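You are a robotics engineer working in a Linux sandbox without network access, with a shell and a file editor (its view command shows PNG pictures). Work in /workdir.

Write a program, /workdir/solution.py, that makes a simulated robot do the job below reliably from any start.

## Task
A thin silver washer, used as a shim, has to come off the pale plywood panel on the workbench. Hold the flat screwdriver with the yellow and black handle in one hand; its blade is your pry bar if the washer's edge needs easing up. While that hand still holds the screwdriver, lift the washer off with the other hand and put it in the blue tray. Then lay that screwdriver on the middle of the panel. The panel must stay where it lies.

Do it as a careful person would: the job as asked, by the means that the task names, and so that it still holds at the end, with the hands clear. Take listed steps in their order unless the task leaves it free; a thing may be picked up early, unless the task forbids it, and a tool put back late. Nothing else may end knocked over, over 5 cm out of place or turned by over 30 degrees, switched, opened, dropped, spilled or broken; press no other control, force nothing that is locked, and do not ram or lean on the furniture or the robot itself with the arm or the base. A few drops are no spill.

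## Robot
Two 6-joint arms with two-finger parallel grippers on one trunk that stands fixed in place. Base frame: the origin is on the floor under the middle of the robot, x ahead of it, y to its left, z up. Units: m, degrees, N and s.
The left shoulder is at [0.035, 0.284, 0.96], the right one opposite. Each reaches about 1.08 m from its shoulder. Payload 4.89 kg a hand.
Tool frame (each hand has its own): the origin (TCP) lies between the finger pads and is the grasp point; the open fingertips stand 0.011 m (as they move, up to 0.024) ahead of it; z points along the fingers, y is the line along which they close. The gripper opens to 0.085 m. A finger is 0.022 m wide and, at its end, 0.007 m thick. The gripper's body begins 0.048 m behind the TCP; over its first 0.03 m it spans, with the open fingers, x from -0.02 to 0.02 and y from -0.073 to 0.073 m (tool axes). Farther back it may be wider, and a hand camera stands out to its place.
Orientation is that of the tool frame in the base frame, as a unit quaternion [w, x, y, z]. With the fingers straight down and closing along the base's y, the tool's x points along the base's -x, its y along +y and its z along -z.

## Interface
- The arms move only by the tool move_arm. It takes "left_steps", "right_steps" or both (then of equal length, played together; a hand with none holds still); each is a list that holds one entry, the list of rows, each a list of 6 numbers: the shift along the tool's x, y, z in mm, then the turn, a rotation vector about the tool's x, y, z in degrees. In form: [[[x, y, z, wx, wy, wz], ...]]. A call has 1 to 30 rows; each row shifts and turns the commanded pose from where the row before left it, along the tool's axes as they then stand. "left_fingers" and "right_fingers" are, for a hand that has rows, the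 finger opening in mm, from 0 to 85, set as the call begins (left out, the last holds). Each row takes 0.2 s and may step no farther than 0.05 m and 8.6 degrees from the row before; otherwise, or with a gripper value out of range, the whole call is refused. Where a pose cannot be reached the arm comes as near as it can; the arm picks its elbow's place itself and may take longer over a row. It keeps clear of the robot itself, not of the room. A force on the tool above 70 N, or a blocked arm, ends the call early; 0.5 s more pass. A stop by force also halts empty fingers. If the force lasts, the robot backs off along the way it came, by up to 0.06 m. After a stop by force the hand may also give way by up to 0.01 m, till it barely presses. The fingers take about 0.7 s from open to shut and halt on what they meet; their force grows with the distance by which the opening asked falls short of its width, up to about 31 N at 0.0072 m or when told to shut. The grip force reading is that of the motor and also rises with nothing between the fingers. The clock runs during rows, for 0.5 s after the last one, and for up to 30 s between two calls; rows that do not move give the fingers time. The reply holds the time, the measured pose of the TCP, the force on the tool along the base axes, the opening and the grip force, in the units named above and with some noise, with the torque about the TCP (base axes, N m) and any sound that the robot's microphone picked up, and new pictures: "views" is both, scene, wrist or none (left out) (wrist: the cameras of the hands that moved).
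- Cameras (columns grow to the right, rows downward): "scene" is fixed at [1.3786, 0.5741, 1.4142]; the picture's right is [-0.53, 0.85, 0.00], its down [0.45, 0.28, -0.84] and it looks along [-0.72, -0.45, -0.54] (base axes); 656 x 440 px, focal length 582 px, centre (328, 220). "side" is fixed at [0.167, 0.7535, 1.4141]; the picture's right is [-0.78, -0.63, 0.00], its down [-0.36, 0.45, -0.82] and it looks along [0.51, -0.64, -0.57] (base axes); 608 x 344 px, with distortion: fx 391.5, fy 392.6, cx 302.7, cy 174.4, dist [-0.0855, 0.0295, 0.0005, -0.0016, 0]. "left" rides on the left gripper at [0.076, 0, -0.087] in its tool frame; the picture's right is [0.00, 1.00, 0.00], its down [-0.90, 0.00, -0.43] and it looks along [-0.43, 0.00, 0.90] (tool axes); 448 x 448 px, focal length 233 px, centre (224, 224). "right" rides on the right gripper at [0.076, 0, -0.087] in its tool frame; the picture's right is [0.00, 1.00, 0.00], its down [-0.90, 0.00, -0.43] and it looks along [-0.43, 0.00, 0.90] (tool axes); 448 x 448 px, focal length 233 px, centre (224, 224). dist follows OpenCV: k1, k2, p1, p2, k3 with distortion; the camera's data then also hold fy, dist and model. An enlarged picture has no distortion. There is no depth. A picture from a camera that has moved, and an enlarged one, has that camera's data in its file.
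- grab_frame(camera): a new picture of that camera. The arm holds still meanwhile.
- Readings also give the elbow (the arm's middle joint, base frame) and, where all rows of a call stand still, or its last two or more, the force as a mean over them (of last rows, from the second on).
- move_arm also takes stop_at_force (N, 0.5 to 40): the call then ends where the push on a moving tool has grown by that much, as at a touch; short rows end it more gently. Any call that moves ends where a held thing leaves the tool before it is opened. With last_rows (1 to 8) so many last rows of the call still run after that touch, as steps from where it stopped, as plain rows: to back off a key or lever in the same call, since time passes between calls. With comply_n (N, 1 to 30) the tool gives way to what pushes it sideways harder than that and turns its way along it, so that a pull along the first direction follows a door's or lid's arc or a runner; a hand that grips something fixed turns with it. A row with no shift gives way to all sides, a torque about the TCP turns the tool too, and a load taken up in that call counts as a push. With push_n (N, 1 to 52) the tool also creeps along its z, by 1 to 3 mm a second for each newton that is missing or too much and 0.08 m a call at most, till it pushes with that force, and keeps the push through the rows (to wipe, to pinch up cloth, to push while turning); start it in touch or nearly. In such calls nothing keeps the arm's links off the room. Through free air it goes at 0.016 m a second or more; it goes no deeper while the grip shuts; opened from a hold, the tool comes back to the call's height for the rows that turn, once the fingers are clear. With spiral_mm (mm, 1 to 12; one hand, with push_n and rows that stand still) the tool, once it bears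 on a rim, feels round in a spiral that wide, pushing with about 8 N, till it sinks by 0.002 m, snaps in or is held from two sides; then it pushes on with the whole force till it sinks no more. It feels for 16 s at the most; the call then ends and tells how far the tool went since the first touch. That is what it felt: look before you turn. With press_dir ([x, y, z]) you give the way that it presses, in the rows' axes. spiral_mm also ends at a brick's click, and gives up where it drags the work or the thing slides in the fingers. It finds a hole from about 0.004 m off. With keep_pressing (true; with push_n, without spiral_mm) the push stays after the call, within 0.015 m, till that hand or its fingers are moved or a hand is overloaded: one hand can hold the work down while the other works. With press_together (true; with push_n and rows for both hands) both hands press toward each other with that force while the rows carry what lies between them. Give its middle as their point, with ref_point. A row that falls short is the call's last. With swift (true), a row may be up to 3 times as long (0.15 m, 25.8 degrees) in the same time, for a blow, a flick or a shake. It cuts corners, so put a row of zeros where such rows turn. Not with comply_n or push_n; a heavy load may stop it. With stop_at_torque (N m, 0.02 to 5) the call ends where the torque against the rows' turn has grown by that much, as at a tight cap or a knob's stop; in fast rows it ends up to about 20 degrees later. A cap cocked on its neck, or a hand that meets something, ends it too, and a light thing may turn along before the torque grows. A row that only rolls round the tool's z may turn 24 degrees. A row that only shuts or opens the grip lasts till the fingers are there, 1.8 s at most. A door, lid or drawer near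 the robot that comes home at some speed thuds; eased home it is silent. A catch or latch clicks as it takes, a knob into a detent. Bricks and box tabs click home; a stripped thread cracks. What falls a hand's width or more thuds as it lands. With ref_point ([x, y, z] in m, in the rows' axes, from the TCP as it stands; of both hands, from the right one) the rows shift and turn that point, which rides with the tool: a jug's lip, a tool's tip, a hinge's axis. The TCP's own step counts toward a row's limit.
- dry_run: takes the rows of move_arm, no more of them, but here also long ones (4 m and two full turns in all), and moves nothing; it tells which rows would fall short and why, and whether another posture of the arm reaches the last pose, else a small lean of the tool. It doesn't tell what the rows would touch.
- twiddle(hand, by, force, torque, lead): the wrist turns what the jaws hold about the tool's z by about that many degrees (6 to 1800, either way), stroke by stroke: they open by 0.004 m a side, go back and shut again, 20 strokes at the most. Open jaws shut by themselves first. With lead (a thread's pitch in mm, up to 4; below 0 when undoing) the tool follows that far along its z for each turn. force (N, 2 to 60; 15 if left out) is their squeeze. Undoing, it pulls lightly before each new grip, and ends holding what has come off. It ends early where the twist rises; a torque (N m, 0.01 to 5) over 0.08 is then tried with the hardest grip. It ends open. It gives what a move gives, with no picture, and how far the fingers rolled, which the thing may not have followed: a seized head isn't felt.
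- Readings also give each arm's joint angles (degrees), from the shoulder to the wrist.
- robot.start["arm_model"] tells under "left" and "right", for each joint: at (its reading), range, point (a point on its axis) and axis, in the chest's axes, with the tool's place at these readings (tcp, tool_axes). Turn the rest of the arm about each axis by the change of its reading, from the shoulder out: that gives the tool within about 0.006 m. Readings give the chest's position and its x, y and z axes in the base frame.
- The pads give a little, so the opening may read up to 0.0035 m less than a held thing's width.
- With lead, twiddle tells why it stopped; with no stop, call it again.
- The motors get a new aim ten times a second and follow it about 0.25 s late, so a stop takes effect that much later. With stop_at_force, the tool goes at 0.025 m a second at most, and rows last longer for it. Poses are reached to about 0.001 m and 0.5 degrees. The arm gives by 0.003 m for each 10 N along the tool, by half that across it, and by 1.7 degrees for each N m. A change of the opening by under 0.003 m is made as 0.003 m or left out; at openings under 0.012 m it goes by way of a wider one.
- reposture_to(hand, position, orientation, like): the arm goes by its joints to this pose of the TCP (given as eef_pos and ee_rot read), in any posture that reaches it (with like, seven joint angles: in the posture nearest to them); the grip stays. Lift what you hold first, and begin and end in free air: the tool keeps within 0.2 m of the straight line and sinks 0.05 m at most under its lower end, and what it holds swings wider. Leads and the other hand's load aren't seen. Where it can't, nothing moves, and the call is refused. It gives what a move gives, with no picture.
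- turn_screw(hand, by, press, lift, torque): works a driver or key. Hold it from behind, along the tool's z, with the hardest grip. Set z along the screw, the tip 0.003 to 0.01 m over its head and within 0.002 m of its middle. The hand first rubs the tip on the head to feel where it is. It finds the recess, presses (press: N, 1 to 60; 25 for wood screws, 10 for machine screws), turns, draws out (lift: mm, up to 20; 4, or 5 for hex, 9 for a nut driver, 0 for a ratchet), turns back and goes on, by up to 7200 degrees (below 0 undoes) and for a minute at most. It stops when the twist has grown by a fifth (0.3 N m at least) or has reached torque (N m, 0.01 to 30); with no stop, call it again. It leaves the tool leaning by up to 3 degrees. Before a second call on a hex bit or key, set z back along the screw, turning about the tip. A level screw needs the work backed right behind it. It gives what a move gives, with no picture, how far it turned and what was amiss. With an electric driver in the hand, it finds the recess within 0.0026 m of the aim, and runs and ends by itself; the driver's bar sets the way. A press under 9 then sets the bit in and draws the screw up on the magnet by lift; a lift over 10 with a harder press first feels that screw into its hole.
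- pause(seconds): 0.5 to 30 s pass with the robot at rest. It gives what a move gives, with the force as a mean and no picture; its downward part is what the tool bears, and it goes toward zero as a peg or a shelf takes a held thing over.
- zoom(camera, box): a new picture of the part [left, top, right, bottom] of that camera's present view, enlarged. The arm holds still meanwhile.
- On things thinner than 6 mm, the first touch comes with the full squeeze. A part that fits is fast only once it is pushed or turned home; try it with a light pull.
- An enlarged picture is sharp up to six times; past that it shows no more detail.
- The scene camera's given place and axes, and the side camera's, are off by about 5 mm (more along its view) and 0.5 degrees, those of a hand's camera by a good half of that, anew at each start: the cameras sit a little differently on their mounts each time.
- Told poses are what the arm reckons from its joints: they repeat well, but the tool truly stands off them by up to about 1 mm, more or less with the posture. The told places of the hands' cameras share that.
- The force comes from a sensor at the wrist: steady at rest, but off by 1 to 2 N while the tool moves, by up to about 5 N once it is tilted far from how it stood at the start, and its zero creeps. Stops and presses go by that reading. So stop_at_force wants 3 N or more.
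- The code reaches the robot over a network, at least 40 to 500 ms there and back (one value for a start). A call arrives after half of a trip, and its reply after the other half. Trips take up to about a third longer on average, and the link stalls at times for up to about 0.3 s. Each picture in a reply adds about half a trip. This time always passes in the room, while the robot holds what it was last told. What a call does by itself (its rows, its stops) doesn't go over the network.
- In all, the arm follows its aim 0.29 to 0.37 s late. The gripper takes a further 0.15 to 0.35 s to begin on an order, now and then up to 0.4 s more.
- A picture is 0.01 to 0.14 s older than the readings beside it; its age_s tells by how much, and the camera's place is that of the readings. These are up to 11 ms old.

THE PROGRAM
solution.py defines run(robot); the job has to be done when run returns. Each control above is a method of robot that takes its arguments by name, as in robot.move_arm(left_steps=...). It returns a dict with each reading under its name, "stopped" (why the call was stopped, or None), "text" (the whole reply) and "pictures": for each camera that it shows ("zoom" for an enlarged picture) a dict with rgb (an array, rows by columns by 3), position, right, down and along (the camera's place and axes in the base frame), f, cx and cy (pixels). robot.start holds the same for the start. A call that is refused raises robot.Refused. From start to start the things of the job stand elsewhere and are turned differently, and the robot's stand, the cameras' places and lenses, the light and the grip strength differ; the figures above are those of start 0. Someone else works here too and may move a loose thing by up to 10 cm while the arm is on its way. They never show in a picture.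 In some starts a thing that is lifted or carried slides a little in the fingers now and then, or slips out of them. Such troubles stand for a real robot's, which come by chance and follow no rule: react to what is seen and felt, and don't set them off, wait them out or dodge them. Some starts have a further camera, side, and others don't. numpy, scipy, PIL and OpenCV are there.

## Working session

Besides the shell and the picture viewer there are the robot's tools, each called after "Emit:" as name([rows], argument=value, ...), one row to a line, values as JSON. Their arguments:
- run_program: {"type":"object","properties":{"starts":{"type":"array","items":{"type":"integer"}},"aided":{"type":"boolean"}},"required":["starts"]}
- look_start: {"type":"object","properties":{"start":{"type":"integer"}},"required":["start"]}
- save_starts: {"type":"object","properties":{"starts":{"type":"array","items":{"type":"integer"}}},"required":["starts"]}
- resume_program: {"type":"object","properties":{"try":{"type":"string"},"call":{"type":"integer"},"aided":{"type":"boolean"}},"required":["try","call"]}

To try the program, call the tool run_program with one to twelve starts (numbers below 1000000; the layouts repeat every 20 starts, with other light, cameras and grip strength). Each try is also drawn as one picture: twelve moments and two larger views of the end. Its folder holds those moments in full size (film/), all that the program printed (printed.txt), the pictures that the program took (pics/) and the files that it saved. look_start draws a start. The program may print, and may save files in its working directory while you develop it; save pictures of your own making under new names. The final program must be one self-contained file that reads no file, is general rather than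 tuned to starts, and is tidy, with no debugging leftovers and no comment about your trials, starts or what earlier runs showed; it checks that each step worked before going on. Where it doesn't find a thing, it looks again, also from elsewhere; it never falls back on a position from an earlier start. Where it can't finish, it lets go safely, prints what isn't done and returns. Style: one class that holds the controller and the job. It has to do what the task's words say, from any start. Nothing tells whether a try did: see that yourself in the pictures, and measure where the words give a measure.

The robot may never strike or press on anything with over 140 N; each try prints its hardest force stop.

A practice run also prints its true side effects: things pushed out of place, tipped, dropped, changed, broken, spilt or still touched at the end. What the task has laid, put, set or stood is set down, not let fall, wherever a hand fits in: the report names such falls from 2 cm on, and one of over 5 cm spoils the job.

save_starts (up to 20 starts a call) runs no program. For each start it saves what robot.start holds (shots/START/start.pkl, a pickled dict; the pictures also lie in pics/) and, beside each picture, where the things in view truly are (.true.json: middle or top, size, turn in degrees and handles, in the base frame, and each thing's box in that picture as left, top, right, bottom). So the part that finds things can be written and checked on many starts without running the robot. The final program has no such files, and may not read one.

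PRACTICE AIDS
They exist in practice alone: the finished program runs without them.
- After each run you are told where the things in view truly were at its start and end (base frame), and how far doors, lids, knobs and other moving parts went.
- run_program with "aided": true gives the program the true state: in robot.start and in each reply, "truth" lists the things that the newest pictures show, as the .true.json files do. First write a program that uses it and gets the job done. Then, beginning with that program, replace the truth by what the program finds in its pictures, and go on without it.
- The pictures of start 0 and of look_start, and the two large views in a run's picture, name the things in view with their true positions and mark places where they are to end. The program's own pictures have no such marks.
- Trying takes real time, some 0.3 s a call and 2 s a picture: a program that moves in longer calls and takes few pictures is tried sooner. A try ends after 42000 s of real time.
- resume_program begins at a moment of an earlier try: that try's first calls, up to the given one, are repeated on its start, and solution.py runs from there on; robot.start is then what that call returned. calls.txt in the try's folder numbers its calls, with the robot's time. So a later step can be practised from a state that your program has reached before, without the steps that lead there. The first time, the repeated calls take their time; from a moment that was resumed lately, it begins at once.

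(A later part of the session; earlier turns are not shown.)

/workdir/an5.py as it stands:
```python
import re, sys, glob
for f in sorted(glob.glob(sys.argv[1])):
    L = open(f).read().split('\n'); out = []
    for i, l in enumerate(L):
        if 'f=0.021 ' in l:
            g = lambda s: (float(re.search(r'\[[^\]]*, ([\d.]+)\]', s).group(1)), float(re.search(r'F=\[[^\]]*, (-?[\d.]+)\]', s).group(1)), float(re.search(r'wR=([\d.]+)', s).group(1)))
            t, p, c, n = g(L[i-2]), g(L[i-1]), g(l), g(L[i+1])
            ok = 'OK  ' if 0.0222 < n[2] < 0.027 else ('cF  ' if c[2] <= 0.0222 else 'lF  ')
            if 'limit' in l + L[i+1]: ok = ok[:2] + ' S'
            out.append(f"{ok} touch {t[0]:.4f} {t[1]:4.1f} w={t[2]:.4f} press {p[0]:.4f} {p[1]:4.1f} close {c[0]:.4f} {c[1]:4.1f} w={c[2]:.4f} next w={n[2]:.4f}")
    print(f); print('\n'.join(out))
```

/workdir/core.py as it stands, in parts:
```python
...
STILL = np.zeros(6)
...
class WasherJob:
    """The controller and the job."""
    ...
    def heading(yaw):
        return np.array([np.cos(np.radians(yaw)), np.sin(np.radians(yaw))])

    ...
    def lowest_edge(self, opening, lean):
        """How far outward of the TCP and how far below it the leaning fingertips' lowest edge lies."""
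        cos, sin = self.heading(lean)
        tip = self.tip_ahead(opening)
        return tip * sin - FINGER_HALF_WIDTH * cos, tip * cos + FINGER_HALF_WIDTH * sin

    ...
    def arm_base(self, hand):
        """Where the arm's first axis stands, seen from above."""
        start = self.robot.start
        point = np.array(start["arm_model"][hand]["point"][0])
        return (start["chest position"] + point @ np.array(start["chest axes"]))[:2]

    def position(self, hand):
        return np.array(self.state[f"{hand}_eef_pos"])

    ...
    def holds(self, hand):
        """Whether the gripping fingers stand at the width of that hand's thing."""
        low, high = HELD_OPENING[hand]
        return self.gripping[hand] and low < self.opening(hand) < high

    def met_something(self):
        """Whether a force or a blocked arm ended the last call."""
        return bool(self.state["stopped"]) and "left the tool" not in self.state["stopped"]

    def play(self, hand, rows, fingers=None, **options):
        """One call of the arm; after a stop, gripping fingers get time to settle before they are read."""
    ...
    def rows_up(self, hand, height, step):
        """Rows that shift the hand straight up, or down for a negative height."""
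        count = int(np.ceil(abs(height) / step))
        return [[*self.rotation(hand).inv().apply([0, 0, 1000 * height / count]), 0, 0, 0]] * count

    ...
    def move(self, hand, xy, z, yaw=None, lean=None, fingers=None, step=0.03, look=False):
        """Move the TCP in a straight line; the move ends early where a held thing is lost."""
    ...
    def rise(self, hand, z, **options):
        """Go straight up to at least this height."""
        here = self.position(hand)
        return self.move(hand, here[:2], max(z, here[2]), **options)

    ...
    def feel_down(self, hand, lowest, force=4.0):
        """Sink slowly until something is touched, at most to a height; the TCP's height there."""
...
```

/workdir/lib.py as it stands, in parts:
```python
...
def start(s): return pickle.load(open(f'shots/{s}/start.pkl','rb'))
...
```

```bash
cd /workdir && cat exp2.py; echo -----; cat exp3.py; for d in runs/004_* runs/005_*; do echo "== $d"; head -c 2500 $d/printed.txt; done
```

```text
def truth_of(st, name):
    for t in st.get("truth") or []:
        if t["name"] == name:
            return t

def trial(j, W, P, opening, back, closes, push=None, dx=0.0, dy=0.0):
    h = "right"
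    xy = W[:2] + (dx, dy)
    j.move(h, xy, 0.761 + j.tip_ahead(opening) + 0.010, 0.0, fingers=opening)
    z0 = j.feel_down(h, 0.77)
    if back:
        j.play(h, [[0, 0, -back, 0, 0, 0], [0] * 6])
    kw = {"push_n": push} if push else {}
    s = ""
    for close in closes:
        j.play(h, [np.zeros(6)] * 6, close, **kw)
        s += f" closed z={j.position(h)[2]:.4f} F={j.state['right_ft_force'][2]} w={j.opening(h)} g={j.state['right_gripper_force']}"
    j.gripping[h] = True
    res = "closeFAIL"
    if j.holds(h):
        sg = -np.sign(W[1] - P[1])
        res = None
        for name, rows in (("lift", [[0, 0, -5, 0, 0, 0]] * 5), ("out", [[0, sg * 15, 0, 0, 0, 0]] * 12), ("back", [[0, -sg * 15, 0, 0, 0, 0]] * 12)):
            j.play(h, rows)
            if j.state["stopped"] or j.opening(h) < 0.0226:
                res = f"{name}FAIL z={j.position(h)[2]:.4f} w={j.opening(h)} g={j.state['right_gripper_force']} {(j.state['stopped'] or '')[:70]}"
                break
        if res is None:
            res = f"OK w={j.opening(h)} g={j.state['right_gripper_force']}"
            j.feel_down(h, 0.77)
    j.play(h, [np.zeros(6)] * 4, 0.04)
    j.play(h, [[0, 0, -20, 0, 0, 0]] * 2, views="wrist")
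    t = truth_of(j.state, "washer")
    if t is None:
        t = truth_of(j.robot.grab_frame(camera="scene"), "washer")
    W2 = np.array(t["centre"])
    print(f"open={opening} back={back} close={closes} push={push} d=({dx},{dy}) touch z={z0:.4f} |{s} -> {res} moved {((W2 - W) * 1000).round(1)}")
    return W2

def run(robot):
    j = WasherJob(robot)
    t = truth_of(robot.start, "washer")
    W = np.array(t["centre"]); P = np.array(truth_of(robot.start, "plywood back blank")["centre"])
    j.move("right", W[:2], 0.86, 0.0)
    for rep in range(4):
        for args in PLAN:
            W = trial(j, W, P, *args)
PLAN = [(0.033, -1.5, (0.022,)), (0.033, -1.5, (0.020,)), (0.033, -1.5, (0,)), (0.033, -1.5, (0.021, 0)), (0.033, 0, (0.021,), 6)]
-----

def run(robot):
    j = WasherJob(robot); j.bench = 0.761
    T = lambda st, n: [t for t in st["truth"] if t["name"] == n][0]
    W = np.array(T(robot.start, "washer")["centre"])[:2]
    rng = np.random.default_rng(1)
    for rep in range(3):
      for opening, push in ((0.010, 4), (0.013, 4), (0.007, 4), (0.010, 6)):
        x, y = W - j.arm_base("right"); yaw = np.degrees(np.arctan2(y, x)); d = np.hypot(x, y)
        off = rng.uniform(-0.002, 0.002, 2)
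        j.move("right", W + off, 0.80, yaw, 25.0, fingers=0.034)
        j.places["washer"] = Spot(W, 0, 0)
        goal = W + (0.07 if d < 0.9 else -0.07) * j.heading(yaw)
        n = len(_LOG)
        j.slide_washer(goal + off, opening, push)
        j.rise("right", 0.87, fingers=0.085, look=True)
        t = T(j.state, "washer"); W = np.array(t["centre"])[:2]
        print(opening, push, "out" if d < 0.9 else "in ", (off * 1000).round(1), "miss", ((W - goal) * 1000).round(0), t["tilt"], T(j.state, "plywood back blank")["centre"][:2], _LOG[n + 1].split("]")[0][-6:], _LOG[n + 2].split("F=")[1][:40])
== runs/004_start1
{'name': 'washer', 'centre': [0.863, -0.201, 0.762], 'size': [0.024, 0.024, 0.003], 'yaw': -138.0, 'tilt': 0, 'foot_top_z': [0.761, 0.764]}
open=0.038 back=0 close=0 push=None d=(0.0,0.0) touch z=0.7835 F=1.6 | z=0.7835 F=1.6 | closed z=0.7847 F=3.4 w=0.0232 g=37.4 -> OK w=0.0232 below tcp 0.0226 tilt 0 moved [0. 0. 0.]
open=0.031 back=0 close=0 push=None d=(0.0,0.0) touch z=0.7840 F=0.7 | z=0.7840 F=0.7 | closed z=0.7848 F=0.6 w=0.0232 g=37.7 -> OK w=0.0232 below tcp 0.0224 tilt 0 moved [0. 1. 0.]
open=0.031 back=0 close=0.02 push=None d=(0.0,0.0) touch z=0.7842 F=0.8 | z=0.7842 F=0.8 | closed z=0.7847 F=2.7 w=0.0232 g=18.1 -> liftFAIL z=0.8083 moved [ 0. -1.  0.]
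open=0.031 back=0 close=0.022 push=None d=(0.0,0.0) touch z=0.7842 F=0.7 | z=0.7842 F=0.7 | closed z=0.7847 F=2.3 w=0.0232 g=4.0 -> OK w=0.0232 below tcp 0.0229 tilt 0 moved [0. 0. 0.]
open=0.038 back=0 close=0 push=8 d=(0.0,0.0) touch z=0.7834 F=0.3 | z=0.7834 F=0.3 | closed z=0.7846 F=7.8 w=0.0232 g=37.5 -> liftFAIL z=0.8058 moved [0. 7. 0.]
open=0.031 back=-1.5 close=0 push=None d=(0.0,0.0) touch z=0.7843 F=0.1 | z=0.7842 F=4.0 | closed z=0.7848 F=4.9 w=0.0232 g=35.8 -> OK w=0.0232 below tcp 0.0225 tilt 0 moved [0. 0. 0.]
open=0.031 back=0.7 close=0 push=None d=(0.0,0.0) touch z=0.7842 F=0.3 | z=0.7842 F=0.6 | closed z=0.7846 F=0.6 w=0.0232 g=38.0 -> OK w=0.0232 below tcp 0.0229 tilt 0 moved [0. 0. 0.]
open=0.031 back=-1.5 close=0.021 push=None d=(0.0,0.0) touch z=0.7840 F=0.2 | z=0.7839 F=4.0 | closed z=0.7845 F=4.8 w=0.0232 g=18.4 -> liftFAIL z=0.8073 moved [1. 0. 0.]
open=0.038 back=0 close=0 push=None d=(0.0,0.0) touch z=0.7837 F=0.7 | z=0.7837 F=0.7 | closed z=0.7847 F=4.2 w=0.0232 g=37.6 -> OK w=0.0232 below tcp 0.0222 tilt 0 moved [-1.  0.  0.]
open=0.031 back=0 close=0 push=None d=(0.0,0.0) touch z=0.7841 F=3.9 | z=0.7841 F=3.9 | closed z=0.7845 F=1.5 w=0.0232 g=37.6 -> OK w=0.0232 below tcp 0.0221 tilt 0 moved [ 0. -1.  0.]
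open=0.031 back=0 close=0.02 push=None d=(0.0,0.0) touch z=0.7841 F=0.1 | z=0.7841 F=0.1 | closed z=0.7846 F=2.8 w=0.0232 g=18.4 -> liftFAIL z=0.8086 moved [ 0. 16.  0.]
open=0.031 back=0 close=0.022 push=None d=(0.0,0.0) touch z=0.7840 F=0.2 | z=0.7840 F=0.2 | closed z=0.7845 F=5.0 w=0.0232 g=4.4 -> OK w=0.0232 below tcp 0.0228 tilt 0 moved [-1.  1.  0.]
open=0.038 back=0 close=0 push=8 d=(0.0,0.0) touch z=0.7836 F=0.3 | z=0.7836 F=0.3 | closed z=0.7845 F=7.6 w=0.0232 g=37.7 -> OK w=0.0232 below tcp 0.0226 tilt 0 moved [0. 0. 0.]
open=0.031 back=-1.5 close=0 push== runs/004_start4
{'name': 'washer', 'centre': [0.764, 0.13, 0.762], 'size': [0.024, 0.024, 0.003], 'yaw': -7.0, 'tilt': 0, 'foot_top_z': [0.761, 0.764]}
open=0.038 back=0 close=0 push=None d=(0.0,0.0) touch z=0.7840 F=0.7 | z=0.7840 F=0.7 | closed z=0.7853 F=4.0 w=0.0237 g=33.9 -> liftFAIL z=0.7962 moved [  0. -10.   0.]
open=0.031 back=0 close=0 push=None d=(0.0,0.0) touch z=0.7845 F=0.3 | z=0.7845 F=0.3 | closed z=0.7876 F=2.7 w=0.0 g=23.7 -> closeFAIL moved [  0. -13.   0.]
open=0.031 back=0 close=0.02 push=None d=(0.0,0.0) touch z=0.7844 F=0.3 | z=0.7844 F=0.3 | closed z=0.7849 F=3.1 w=0.0237 g=18.4 -> OK w=0.0237 below tcp 0.0226 tilt 0 moved [0. 0. 0.]
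open=0.031 back=0 close=0.022 push=None d=(0.0,0.0) touch z=0.7846 F=0.7 | z=0.7846 F=0.7 | closed z=0.7850 F=3.6 w=0.0237 g=19.1 -> OK w=0.0237 below tcp 0.0225 tilt 1 moved [0. 1. 0.]
open=0.038 back=0 close=0 push=8 d=(0.0,0.0) touch z=0.7841 F=0.6 | z=0.7841 F=0.6 | closed z=0.7851 F=8.3 w=0.0232 g=34.1 -> OK w=0.0232 below tcp 0.0227 tilt 0 moved [-1. -1.  0.]
open=0.031 back=-1.5 close=0 push=None d=(0.0,0.0) touch z=0.7845 F=0.3 | z=0.7844 F=4.0 | closed z=0.7850 F=4.6 w=0.0232 g=31.5 -> OK w=0.0232 below tcp 0.0235 tilt 0 moved [0. 0. 0.]
open=0.031 back=0.7 close=0 push=None d=(0.0,0.0) touch z=0.7845 F=0.2 | z=0.7845 F=0.2 | closed z=0.7874 F=4.7 w=0.0 g=23.3 -> closeFAIL moved [1. 1. 0.]
open=0.031 back=-1.5 close=0.021 push=None d=(0.0,0.0) touch z=0.7846 F=1.9 | z=0.7845 F=4.2 | closed z=0.7851 F=4.5 w=0.0232 g=19.0 -> OK w=0.0232 below tcp 0.0230 tilt 0 moved [ 0. -1.  0.]
open=0.038 back=0 close=0 push=None d=(0.0,0.0) touch z=0.7839 F=-0.1 | z=0.7839 F=-0.1 | closed z=0.7850 F=3.9 w=0.0232 g=33.4 -> OK w=0.0232 below tcp 0.0225 tilt 0 moved [0. 1. 0.]
open=0.031 back=0 close=0 push=None d=(0.0,0.0) touch z=0.7845 F=0.5 | z=0.7845 F=0.5 | closed z=0.7853 F=5.1 w=0.0232 g=33.8 -> OK w=0.0232 below tcp 0.0229 tilt 0 moved [0. 0. 0.]
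open=0.031 back=0 close=0.02 push=None d=(0.0,0.0) touch z=0.7845 F=0.4 | z=0.7845 F=0.4 | closed z=0.7850 F=3.1 w=0.0232 g=20.1 -> OK w=0.0232 below tcp 0.0228 tilt 0 moved [1. 0. 0.]
open=0.031 back=0 close=0.022 push=None d=(0.0,0.0) touch z=0.7846 F=0.4 | z=0.7846 F=0.4 | closed z=0.7851 F=1.8 w=0.0232 g=4.8 -> OK w=0.0232 below tcp 0.0236 tilt 0 moved [-1.  0.  0.]
open=0.038 back=0 close=0 push=8 d=(0.0,0.0) touch z=0.7841 F=1.6 | z=0.7841 F=1.6 | closed z=0.7849 F=7.4 w=0.0232 g=34.0 -> OK w=0.0232 below tcp 0.0233 tilt 0 moved [0. 0. 0.]
open=0.031 back=-1.5 close=0 pus== runs/005_start0
open=0.033 back=-1.5 close=(0.022,) push=None d=(0.0,0.0) touch z=0.7841 | closed z=0.7848 F=3.4 w=0.0241 g=16.3 -> OK w=0.0241 g=16.8 moved [-1.  0.  0.]
open=0.033 back=-1.5 close=(0.02,) push=None d=(0.0,0.0) touch z=0.7843 | closed z=0.7849 F=4.2 w=0.0235 g=18.1 -> OK w=0.0235 g=17.4 moved [ 0. -1.  0.]
open=0.033 back=-1.5 close=(0,) push=None d=(0.0,0.0) touch z=0.7840 | closed z=0.7848 F=4.7 w=0.0235 g=29.0 -> OK w=0.0235 g=29.0 moved [0. 0. 0.]
open=0.033 back=-1.5 close=(0.021, 0) push=None d=(0.0,0.0) touch z=0.7843 | closed z=0.7848 F=4.1 w=0.0235 g=17.5 closed z=0.7848 F=4.6 w=0.0235 g=29.6 -> OK w=0.0235 g=29.9 moved [ 0. -1.  0.]
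open=0.033 back=0 close=(0.021,) push=6 d=(0.0,0.0) touch z=0.7840 | closed z=0.7847 F=6.1 w=0.0235 g=17.8 -> OK w=0.0235 g=17.5 moved [ 0. -1.  0.]
open=0.033 back=-1.5 close=(0.022,) push=None d=(0.0,0.0) touch z=0.7840 | closed z=0.7847 F=4.4 w=0.0235 g=17.2 -> OK w=0.0235 g=17.4 moved [ 0. -1.  0.]
open=0.033 back=-1.5 close=(0.02,) push=None d=(0.0,0.0) touch z=0.7841 | closed z=0.7847 F=4.6 w=0.0235 g=17.6 -> OK w=0.0235 g=17.5 moved [ 0. -1.  0.]
open=0.033 back=-1.5 close=(0,) push=None d=(0.0,0.0) touch z=0.7841 | closed z=0.7848 F=4.5 w=0.0232 g=30.7 -> OK w=0.0232 g=30.5 moved [0. 0. 0.]
open=0.033 back=-1.5 close=(0.021, 0) push=None d=(0.0,0.0) touch z=0.7839 | closed z=0.7846 F=4.0 w=0.0232 g=17.1 closed z=0.7846 F=4.0 w=0.0232 g=29.7 -> OK w=0.0232 g=30.4 moved [ 0. -1.  0.]
open=0.033 back=0 close=(0.021,) push=6 d=(0.0,0.0) touch z=0.7841 | closed z=0.7848 F=5.4 w=0.0232 g=17.7 -> OK w=0.0232 g=17.2 moved [1. 0. 0.]
open=0.033 back=-1.5 close=(0.022,) push=None d=(0.0,0.0) touch z=0.7842 | closed z=0.7850 F=3.8 w=0.0232 g=17.5 -> OK w=0.0232 g=17.1 moved [ 0. -1.  0.]
open=0.033 back=-1.5 close=(0.02,) push=None d=(0.0,0.0) touch z=0.7840 | closed z=0.7849 F=6.6 w=0.0232 g=17.6 -> OK w=0.0232 g=17.3 moved [0. 0. 0.]
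open=0.033 back=-1.5 close=(0,) push=None d=(0.0,0.0) touch z=0.7841 | closed z=0.7851 F=3.6 w=0.0232 g=30.8 -> OK w=0.0232 g=31.7 moved [ 0. -1.  0.]
open=0.033 back=-1.5 close=(0.021, 0) push=None d=(0.0,0.0) touch z=0.7839 | closed z=0.7849 F=4.2 w=0.0232 g=18.0 closed z=0.7849 F=4.2 w=0.0232 g=30.2 -> OK w=0.0232 g=30.0 moved [0. 0. 0.]
open=0.033 back=0 close=(0.021,) push=6 d=(0.0,0.0) touch z=0.7840 | closed z=0.7848 F=7.2 w=0.0232 g=17.4 -> OK w=0.0232 g=17.3 moved [ 0. -1.  0.]
open=0.033 back=-1.5 close=(0.022,) push=None d=(0.0,0.0) touch z=0.7839 | closed z=0.7848 F=3.5 w=0.02== runs/005_start1
open=0.033 back=-1.5 close=(0.022,) push=None d=(0.0,0.0) touch z=0.7840 | closed z=0.7846 F=5.3 w=0.0232 g=18.3 -> liftFAIL z=0.8077 w=0.0216 g=0.1 stopped in row 5 (right hand): the held thing left the tool; the comma moved [0. 0. 0.]
open=0.033 back=-1.5 close=(0.02,) push=None d=(0.0,0.0) touch z=0.7841 | closed z=0.7847 F=5.0 w=0.0232 g=20.5 -> backFAIL z=0.8069 w=0.02 g=0.3 stopped in row 9 (right hand): the held thing left the tool; the comma moved [ 1. 86.  0.]
open=0.033 back=-1.5 close=(0,) push=None d=(0.0,0.0) touch z=0.7839 | closed z=0.7846 F=4.6 w=0.0232 g=38.1 -> outFAIL z=0.8067 w=0.0 g=29.0 stopped in row 9 (right hand): the held thing left the tool; the comma moved [  0. 104.   0.]
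open=0.033 back=-1.5 close=(0.021, 0) push=None d=(0.0,0.0) touch z=0.7839 | closed z=0.7846 F=4.3 w=0.0239 g=18.1 closed z=0.7849 F=5.7 w=0.0239 g=35.8 -> liftFAIL z=0.8071 w=0.0128 g=0.1 stopped in row 5 (right hand): the held thing left the tool; the comma moved [-2. 10.  0.]
open=0.033 back=0 close=(0.021,) push=6 d=(0.0,0.0) touch z=0.7840 | closed z=0.7845 F=6.5 w=0.0236 g=18.0 -> liftFAIL z=0.8066 w=0.0209 g=0.1 stopped in row 5 (right hand): the held thing left the tool; the comma moved [ 0. -1.  0.]
open=0.033 back=-1.5 close=(0.022,) push=None d=(0.0,0.0) touch z=0.7842 | closed z=0.7848 F=4.1 w=0.0232 g=17.9 -> outFAIL z=0.8069 w=0.0193 g=0.1 stopped in row 4 (right hand): the held thing left the tool; the comma moved [  0. -27.   0.]
open=0.033 back=-1.5 close=(0.02,) push=None d=(0.0,0.0) touch z=0.7839 | closed z=0.7845 F=4.1 w=0.0236 g=20.0 -> OK w=0.0236 g=19.5 moved [  -1. -112.    0.]
open=0.033 back=-1.5 close=(0,) push=None d=(0.0,0.0) touch z=0.7841 | closed z=0.7850 F=6.1 w=0.0236 g=33.9 -> liftFAIL z=0.7988 w=0.0065 g=1.5 stopped in row 4 (right hand): the held thing left the tool; the comma moved [-1. 10.  0.]
open=0.033 back=-1.5 close=(0.021, 0) push=None d=(0.0,0.0) touch z=0.7840 | closed z=0.7845 F=4.5 w=0.0232 g=16.6 closed z=0.7846 F=4.6 w=0.0232 g=36.5 -> liftFAIL z=0.7871 w=0.0128 g=0.1 stopped in row 2 (right hand): the force on the tool passed its limit  moved [3. 8. 0.]
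open=0.033 back=0 close=(0.021,) push=6 d=(0.0,0.0) touch z=0.7840 | closed z=0.7846 F=5.8 w=0.0232 g=18.1 -> liftFAIL z=0.8065 w=0.0196 g=0.0 stopped in row 5 (right hand): the held thing left the tool; the comma moved [-1.  0.  0.]
open=0.033 back=-1.5 close=(0.022,) push=None d=(0.0,0.0) touch z=0.7843 | closed z=0.7846 F=4.0 w=0.0232 g=17.5 -> OK w=0.0232== runs/005_start2
open=0.033 back=-1.5 close=(0.022,) push=None d=(0.0,0.0) touch z=0.7841 | closed z=0.7846 F=6.6 w=0.0216 g=0.0 -> liftFAIL z=0.8075 w=0.0216 g=0.1  moved [-62. -34.   0.]
open=0.033 back=-1.5 close=(0.02,) push=None d=(0.0,0.0) touch z=0.7841 | closed z=0.7847 F=5.2 w=0.0236 g=16.7 -> OK w=0.0236 g=17.7 moved [0. 0. 0.]
open=0.033 back=-1.5 close=(0,) push=None d=(0.0,0.0) touch z=0.7840 | closed z=0.7847 F=8.6 w=0.0232 g=39.0 -> OK w=0.0232 g=38.6 moved [0. 0. 0.]
open=0.033 back=-1.5 close=(0.021, 0) push=None d=(0.0,0.0) touch z=0.7842 | closed z=0.7848 F=5.0 w=0.0232 g=18.9 closed z=0.7848 F=5.3 w=0.0232 g=37.1 -> OK w=0.0232 g=37.5 moved [0. 0. 0.]
open=0.033 back=0 close=(0.021,) push=6 d=(0.0,0.0) touch z=0.7840 | closed z=0.7847 F=7.9 w=0.0232 g=18.3 -> OK w=0.0232 g=18.1 moved [1. 0. 0.]
open=0.033 back=-1.5 close=(0.022,) push=None d=(0.0,0.0) touch z=0.7840 | closed z=0.7847 F=6.9 w=0.0232 g=1.0 -> OK w=0.0232 g=17.3 moved [0. 1. 0.]
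open=0.033 back=-1.5 close=(0.02,) push=None d=(0.0,0.0) touch z=0.7838 | closed z=0.7847 F=4.8 w=0.0232 g=18.3 -> OK w=0.0232 g=18.1 moved [0. 0. 0.]
open=0.033 back=-1.5 close=(0,) push=None d=(0.0,0.0) touch z=0.7841 | closed z=0.7846 F=5.8 w=0.0232 g=35.7 -> OK w=0.0232 g=36.0 moved [-1.  0.  0.]
open=0.033 back=-1.5 close=(0.021, 0) push=None d=(0.0,0.0) touch z=0.7839 | closed z=0.7848 F=5.3 w=0.0232 g=18.4 closed z=0.7848 F=5.6 w=0.0232 g=37.1 -> OK w=0.0232 g=37.4 moved [0. 0. 0.]
open=0.033 back=0 close=(0.021,) push=6 d=(0.0,0.0) touch z=0.7841 | closed z=0.7847 F=5.4 w=0.0232 g=17.9 -> OK w=0.0232 g=18.4 moved [1. 0. 0.]
open=0.033 back=-1.5 close=(0.022,) push=None d=(0.0,0.0) touch z=0.7839 | closed z=0.7848 F=6.3 w=0.0232 g=1.2 -> OK w=0.0232 g=17.9 moved [0. 0. 0.]
open=0.033 back=-1.5 close=(0.02,) push=None d=(0.0,0.0) touch z=0.7839 | closed z=0.7846 F=7.7 w=0.0232 g=17.7 -> OK w=0.0232 g=18.1 moved [0. 0. 0.]
open=0.033 back=-1.5 close=(0,) push=None d=(0.0,0.0) touch z=0.7841 | closed z=0.7847 F=5.1 w=0.0232 g=35.6 -> OK w=0.0232 g=35.1 moved [0. 0. 0.]
open=0.033 back=-1.5 close=(0.021, 0) push=None d=(0.0,0.0) touch z=0.7839 | closed z=0.7848 F=5.2 w=0.0232 g=18.4 closed z=0.7848 F=5.5 w=0.0232 g=37.7 -> OK w=0.0232 g=37.7 moved [0. 0. 0.]
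open=0.033 back=0 close=(0.021,) push=6 d=(0.0,0.0) touch z=0.7840 | closed z=0.7846 F=4.8 w=0.0232 g=18.5 -> OK w=0.0232 g=18.4 moved [0. 0. 0.]
open=0.033 back=-1.5 close=(0.022,) push=None d=(0.0,0.0) touch z=0.7840 | closed z=0.7846 F=7.2 w=0.0232 g=2.0 == runs/005_start3
open=0.033 back=-1.5 close=(0.022,) push=None d=(0.0,0.0) touch z=0.7842 | closed z=0.7848 F=5.2 w=0.024 g=17.9 -> OK w=0.024 g=17.7 moved [ 0. -9.  0.]
open=0.033 back=-1.5 close=(0.02,) push=None d=(0.0,0.0) touch z=0.7841 | closed z=0.7847 F=4.7 w=0.024 g=17.8 -> OK w=0.0236 g=17.2 moved [0. 0. 0.]
open=0.033 back=-1.5 close=(0,) push=None d=(0.0,0.0) touch z=0.7841 | closed z=0.7848 F=7.0 w=0.0231 g=36.6 -> outFAIL z=0.8075 w=0.0 g=29.0 stopped in row 5 (right hand): the held thing left the tool; the comma moved [-1. 38.  0.]
open=0.033 back=-1.5 close=(0.021, 0) push=None d=(0.0,0.0) touch z=0.7841 | closed z=0.7848 F=5.9 w=0.0231 g=17.3 closed z=0.7848 F=5.8 w=0.0231 g=35.9 -> outFAIL z=0.8076 w=0.0128 g=0.1 stopped in row 11 (right hand): the held thing left the tool; the comm moved [  0. 130.   0.]
open=0.033 back=0 close=(0.021,) push=6 d=(0.0,0.0) touch z=0.7842 | closed z=0.7848 F=4.6 w=0.0231 g=17.8 -> OK w=0.0231 g=17.8 moved [0. 0. 0.]
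open=0.033 back=-1.5 close=(0.022,) push=None d=(0.0,0.0) touch z=0.7843 | closed z=0.7849 F=4.6 w=0.0231 g=18.1 -> outFAIL z=0.8072 w=0.0216 g=0.0 stopped in row 4 (right hand): the held thing left the tool; the comma moved [  0. -14.   0.]
open=0.033 back=-1.5 close=(0.02,) push=None d=(0.0,0.0) touch z=0.7842 | closed z=0.7849 F=5.7 w=0.0231 g=17.8 -> OK w=0.0231 g=17.6 moved [0. 1. 0.]
open=0.033 back=-1.5 close=(0,) push=None d=(0.0,0.0) touch z=0.7842 | closed z=0.7848 F=6.5 w=0.0231 g=36.8 -> OK w=0.0231 g=37.1 moved [0. 0. 0.]
open=0.033 back=-1.5 close=(0.021, 0) push=None d=(0.0,0.0) touch z=0.7841 | closed z=0.7848 F=5.5 w=0.0231 g=17.5 closed z=0.7848 F=5.2 w=0.0231 g=35.2 -> OK w=0.0231 g=35.2 moved [0. 0. 0.]
open=0.033 back=0 close=(0.021,) push=6 d=(0.0,0.0) touch z=0.7841 | closed z=0.7846 F=6.1 w=0.0231 g=17.3 -> outFAIL z=0.8070 w=0.0213 g=0.8 stopped in row 6 (right hand): the held thing left the tool; the comma moved [  0. -63.   0.]
open=0.033 back=-1.5 close=(0.022,) push=None d=(0.0,0.0) touch z=0.7840 | closed z=0.7849 F=6.5 w=0.0231 g=3.5 -> OK w=0.0231 g=3.2 moved [0. 0. 0.]
open=0.033 back=-1.5 close=(0.02,) push=None d=(0.0,0.0) touch z=0.7841 | closed z=0.7847 F=5.5 w=0.0231 g=17.8 -> OK w=0.0231 g=18.2 moved [1. 0. 0.]
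open=0.033 back=-1.5 close=(0,) push=None d=(0.0,0.0) touch z=0.7841 | closed z=0.7849 F=5.6 w=0.0231 g=36.3 -> OK w=0.0231 g=37.1 moved [0. 0. 0.]
open=0.033 back=-1.5 close=(0.021, 0) push=None d=(0.0,0.0) touch z=0.7839 | closed z=0.7849 F=5.1 w=0.0231 g=16.9 clo== runs/005_start4
open=0.033 back=-1.5 close=(0.022,) push=None d=(0.0,0.0) touch z=0.7844 | closed z=0.7851 F=4.7 w=0.0237 g=17.8 -> OK w=0.0237 g=17.9 moved [ 0. -1.  0.]
open=0.033 back=-1.5 close=(0.02,) push=None d=(0.0,0.0) touch z=0.7844 | closed z=0.7849 F=6.8 w=0.0237 g=18.2 -> OK w=0.0237 g=17.9 moved [0. 0. 0.]
open=0.033 back=-1.5 close=(0,) push=None d=(0.0,0.0) touch z=0.7844 | closed z=0.7851 F=4.9 w=0.0237 g=30.9 -> outFAIL z=0.8076 w=0.0 g=20.0 stopped in row 3 (right hand): the held thing left the tool; the comma moved [-2. -6.  0.]
open=0.033 back=-1.5 close=(0.021, 0) push=None d=(0.0,0.0) touch z=0.7843 | closed z=0.7849 F=4.6 w=0.024 g=18.3 closed z=0.7849 F=4.2 w=0.024 g=32.7 -> OK w=0.024 g=33.4 moved [0. 1. 0.]
open=0.033 back=0 close=(0.021,) push=6 d=(0.0,0.0) touch z=0.7843 | closed z=0.7850 F=5.7 w=0.024 g=18.6 -> OK w=0.024 g=18.8 moved [0. 0. 0.]
open=0.033 back=-1.5 close=(0.022,) push=None d=(0.0,0.0) touch z=0.7844 | closed z=0.7849 F=4.7 w=0.024 g=18.0 -> OK w=0.024 g=17.8 moved [0. 0. 0.]
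open=0.033 back=-1.5 close=(0.02,) push=None d=(0.0,0.0) touch z=0.7843 | closed z=0.7850 F=4.7 w=0.024 g=18.4 -> OK w=0.024 g=19.0 moved [0. 0. 0.]
open=0.033 back=-1.5 close=(0,) push=None d=(0.0,0.0) touch z=0.7843 | closed z=0.7849 F=4.7 w=0.024 g=30.3 -> OK w=0.024 g=30.6 moved [0. 0. 0.]
open=0.033 back=-1.5 close=(0.021, 0) push=None d=(0.0,0.0) touch z=0.7843 | closed z=0.7851 F=4.8 w=0.024 g=17.8 closed z=0.7851 F=4.6 w=0.024 g=32.7 -> OK w=0.024 g=32.9 moved [-1.  0.  0.]
open=0.033 back=0 close=(0.021,) push=6 d=(0.0,0.0) touch z=0.7843 | closed z=0.7851 F=6.1 w=0.024 g=18.4 -> OK w=0.024 g=18.3 moved [0. 0. 0.]
open=0.033 back=-1.5 close=(0.022,) push=None d=(0.0,0.0) touch z=0.7843 | closed z=0.7850 F=5.2 w=0.024 g=18.5 -> OK w=0.024 g=18.0 moved [0. 0. 0.]
open=0.033 back=-1.5 close=(0.02,) push=None d=(0.0,0.0) touch z=0.7843 | closed z=0.7849 F=4.8 w=0.024 g=18.1 -> OK w=0.024 g=17.9 moved [0. 0. 0.]
open=0.033 back=-1.5 close=(0,) push=None d=(0.0,0.0) touch z=0.7842 | closed z=0.7850 F=4.9 w=0.024 g=30.5 -> OK w=0.024 g=31.2 moved [0. 0. 0.]
open=0.033 back=-1.5 close=(0.021, 0) push=None d=(0.0,0.0) touch z=0.7844 | closed z=0.7851 F=4.8 w=0.024 g=19.4 closed z=0.7851 F=4.3 w=0.024 g=33.1 -> OK w=0.024 g=32.7 moved [0. 0. 0.]
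open=0.033 back=0 close=(0.021,) push=6 d=(0.0,0.0) touch z=0.7844 | closed z=0.7851 F=5.9 w=0.0237 g=18.7 -> OK w=0.0237 g=18.3 moved [0. 0. 0.]
open=0.033 back=-1.5 close=(0.022,) push=None d=(0.0,0.0) touch z=0== runs/005_start5
open=0.033 back=-1.5 close=(0.022,) push=None d=(0.0,0.0) touch z=0.7842 | closed z=0.7849 F=4.6 w=0.0231 g=17.4 -> backFAIL z=0.8072 w=0.0167 g=1.1 stopped in row 12 (right hand): the held thing left the tool; the comm moved [ 0. 11.  0.]
open=0.033 back=-1.5 close=(0.02,) push=None d=(0.0,0.0) touch z=0.7844 | closed z=0.7850 F=5.4 w=0.0235 g=17.0 -> outFAIL z=0.8076 w=0.0201 g=0.0 stopped in row 12 (right hand): the held thing left the tool; the comm moved [  0. 132.   0.]
open=0.033 back=-1.5 close=(0,) push=None d=(0.0,0.0) touch z=0.7845 | closed z=0.7853 F=7.9 w=0.0235 g=26.2 -> liftFAIL z=0.7879 w=0.0041 g=0.2 stopped in row 3 (right hand): the force on the tool passed its limit  moved [ 1. -6.  0.]
open=0.033 back=-1.5 close=(0.021, 0) push=None d=(0.0,0.0) touch z=0.7841 | closed z=0.7852 F=5.1 w=0.0231 g=16.7 closed z=0.7852 F=5.3 w=0.0231 g=29.2 -> outFAIL z=0.8080 w=0.0119 g=1.2 stopped in row 12 (right hand): the held thing left the tool; the comm moved [ -2. 176.   0.]
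open=0.033 back=0 close=(0.021,) push=6 d=(0.0,0.0) touch z=0.7844 | closed z=0.7849 F=5.9 w=0.0231 g=17.1 -> outFAIL z=0.8065 w=0.0207 g=0.2 stopped in row 4 (right hand): the held thing left the tool; the comma moved [  1. -12.   0.]
open=0.033 back=-1.5 close=(0.022,) push=None d=(0.0,0.0) touch z=0.7844 | closed z=0.7850 F=4.1 w=0.0231 g=17.2 -> OK w=0.0231 g=17.2 moved [0. 0. 0.]
open=0.033 back=-1.5 close=(0.02,) push=None d=(0.0,0.0) touch z=0.7845 | closed z=0.7849 F=4.4 w=0.0231 g=16.0 -> OK w=0.0231 g=15.7 moved [0. 0. 0.]
open=0.033 back=-1.5 close=(0,) push=None d=(0.0,0.0) touch z=0.7844 | closed z=0.7852 F=5.3 w=0.0231 g=30.4 -> OK w=0.0231 g=29.7 moved [0. 0. 0.]
open=0.033 back=-1.5 close=(0.021, 0) push=None d=(0.0,0.0) touch z=0.7844 | closed z=0.7850 F=5.0 w=0.0231 g=17.7 closed z=0.7851 F=4.6 w=0.0231 g=29.1 -> OK w=0.0231 g=28.7 moved [0. 0. 0.]
open=0.033 back=0 close=(0.021,) push=6 d=(0.0,0.0) touch z=0.7842 | closed z=0.7849 F=6.3 w=0.0231 g=17.8 -> backFAIL z=0.8082 w=0.0207 g=0.0 stopped in row 9 (right hand): the held thing left the tool; the comma moved [  1. -86.   0.]
open=0.033 back=-1.5 close=(0.022,) push=None d=(0.0,0.0) touch z=0.7846 | closed z=0.7851 F=5.1 w=0.0231 g=17.1 -> OK w=0.0231 g=17.1 moved [0. 0. 0.]
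open=0.033 back=-1.5 close=(0.02,) push=None d=(0.0,0.0) touch z=0.7842 | closed z=0.7851 F=4.1 w=0.0231 g=17.3 -> OK w=0.0231 g=16.6 moved [0. 0. 0.]
open=0.033 back=-1.5 close=(0,) push=None d=(0.0,0.0) touch z=0.7841 | closed z=0.
```

```bash
cd /workdir && for d in runs/015_*; do stat -c '%y %n' $d/solution.py $d/log.txt $d/film.png $d/pics/000_left.png| cut -c12-19,36-; done; nproc; python3 an5.py 'runs/015_*/log.txt' | grep -v runs | awk '{k=$1; if ($2=="S") k=k"S"; for(i=1;i<=NF;i++) if ($i=="close") w=$(i+3); c[w" "k]++} END {for (x in c) print x, c[x]}' | sort | tail -32
```

```text
05:45:55 runs/015_start0/solution.py
06:09:16 runs/015_start0/log.txt
00:00:00 runs/015_start0/film.png
00:00:00 runs/015_start0/pics/000_left.png
05:45:55 runs/015_start1/solution.py
06:11:46 runs/015_start1/log.txt
00:00:00 runs/015_start1/film.png
00:00:00 runs/015_start1/pics/000_left.png
05:45:36 runs/015_start2/solution.py
06:11:24 runs/015_start2/log.txt
00:00:00 runs/015_start2/film.png
00:00:00 runs/015_start2/pics/000_left.png
05:45:36 runs/015_start3/solution.py
06:11:00 runs/015_start3/log.txt
00:00:00 runs/015_start3/film.png
00:00:00 runs/015_start3/pics/000_left.png
05:45:36 runs/015_start4/solution.py
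06:10:30 runs/015_start4/log.txt
00:00:00 runs/015_start4/film.png
00:00:00 runs/015_start4/pics/000_left.png
05:45:35 runs/015_start7/solution.py
06:12:45 runs/015_start7/log.txt
00:00:00 runs/015_start7/film.png
00:00:00 runs/015_start7/pics/000_left.png
2
w=0.0157 cF 1
w=0.0167 cFS 1
w=0.0171 cFS 3
w=0.0176 cFS 1
w=0.0177 cFS 1
w=0.0180 cFS 2
w=0.0184 cFS 1
w=0.0212 cF 2
w=0.0216 cF 1
w=0.0231 OK 36
w=0.0232 OK 49
w=0.0235 OK 24
w=0.0235 lF 1
w=0.0236 OK 40
w=0.0236 lF 4
w=0.0236 lFS 1
w=0.0237 OK 9
w=0.0239 OK 9
w=0.0239 lF 2
w=0.0240 OK 50
w=0.0240 lF 12
w=0.0240 lFS 1
w=0.0241 OK 16
w=0.0241 lF 2
w=0.0304 lFS 1
```

```bash
cd /workdir && cat > exp6.py <<'EOF'

def run(robot):
    j = WasherJob(robot); j.bench = 0.761; h = "right"
    T = lambda st, n: [t for t in st["truth"] if t["name"] == n][0]
    W = np.array(T(robot.start, "washer")["centre"])[:2]
    rng = np.random.default_rng(int(robot.start["pictures"]["left"]["rgb"].sum()))
    def locate(W):
        W = W - max(0, np.linalg.norm(W - j.arm_base(h)) - 0.89) * j.heading(25)
        j.move(h, W, 0.86, 0.0, 3.0, fingers=0.06, look=True)
        return np.array(T(j.state, "washer")["centre"])[:2]
    W = locate(W); W = locate(W)
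    names = list(COND); first = rng.integers(len(names))
    for i in range(N):
        name = names[(first + i) % len(names)]
        opening, press, closes, lean, kw = COND[name]
        if np.linalg.norm(W - j.arm_base(h)) > 0.915: print("too far"); break
        yaw = rng.uniform(5, 35); off = np.zeros(2)
        if lean:
            off = (j.lowest_edge(0.024, lean)[0] + min(0.011, 0.0007 / np.tan(np.radians(lean)))) * j.heading(yaw)
        j.move(h, W - off + rng.uniform(-0.001, 0.001, 2), 0.791, yaw, lean, fingers=opening)
        z = j.feel_down(h, 0.775)
        if press: j.play(h, j.rows_up(h, -press, 0.005) + [STILL])
        stop = ""
        for c in closes:
            j.play(h, [STILL] * 3, c, **kw)
            if j.met_something(): stop += " STOPclose" + j.state["stopped"].split("limit at")[-1][:5]
        j.gripping[h] = True
        res = "closeFAIL"; w0 = j.opening(h); z0 = j.position(h)[2]; g0 = j.state["right_gripper_force"]; f0 = j.state["right_ft_force"][2]
        if j.holds(h) and not stop:
            j.play(h, j.rows_up(h, 0.007 + max(press, 0), 0.004))
            res = "OK" if j.holds(h) else "liftFAIL"
            if j.met_something(): stop += " STOPlift" + j.state["stopped"].split("limit at")[-1][:5]
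            if j.holds(h): j.play(h, j.rows_up(h, z0 - j.position(h)[2] - 0.0005, 0.004))
        held = j.holds(h) and not stop; W = j.position(h)[:2] + off
        j.play(h, [STILL] * 4 + j.rows_up(h, 0.006, 0.01), 0.034)
        if not held:
            j.rise(h, 0.83); W = locate(W)
        open("res.txt", "a").write(f"{name} {res} w={w0} z={z0 - z:.4f} g={g0} F={f0}{stop}\n")
        if not held and T(j.state, "washer")["centre"][2] < 0.76: print("off panel"); break
EOF
cat > an6.py <<'EOF'
import sys, glob, collections, re
C = collections.defaultdict(collections.Counter); S = collections.defaultdict(list); F = collections.defaultdict(list)
for pat in sys.argv[1:]:
  for f in glob.glob(pat):
    for l in open(f):
        p = l.split(); C[p[0]][p[1]] += 1
        F[p[0]].append((float(p[2][2:]), float(p[4][2:]), float(p[5][2:])))
        if "STOP" in l: S[p[0]].append(l[l.index("STOP") + 4:].strip())
import numpy as np
for k in sorted(C):
    a = np.array(F[k]); ok = a[:, 0] > 0.0222
    print(k, dict(C[k]), "stops", S[k], "facet share %.2f" % (a[ok, 0] < 0.0234).mean(), "g %.1f F %.1f" % (a[ok, 1].mean(), a[ok, 2].mean()))
EOF
(cat core.py hooks.py exp6.py; cat <<'EOF'
N = 54
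COND = {"A_base": (0.034, 0.0015, (0.021,), 0, {}),
        "B_lean5": (0.034, 0.0015, (0.021,), 5, {}),
        "C_press5": (0.034, 0.005, (0.021,), 0, {}),
        "D_light28": (0.029, 0.0, (0.021,), 0, {}),
        "E_twostage": (0.034, 0.0015, (0.0255, 0.022), 0, {}),
        "F_lean10press3": (0.034, 0.003, (0.021,), 10, {})}
EOF
) > solution.py; python3 -m py_compile solution.py
```

```text
(no output)
```

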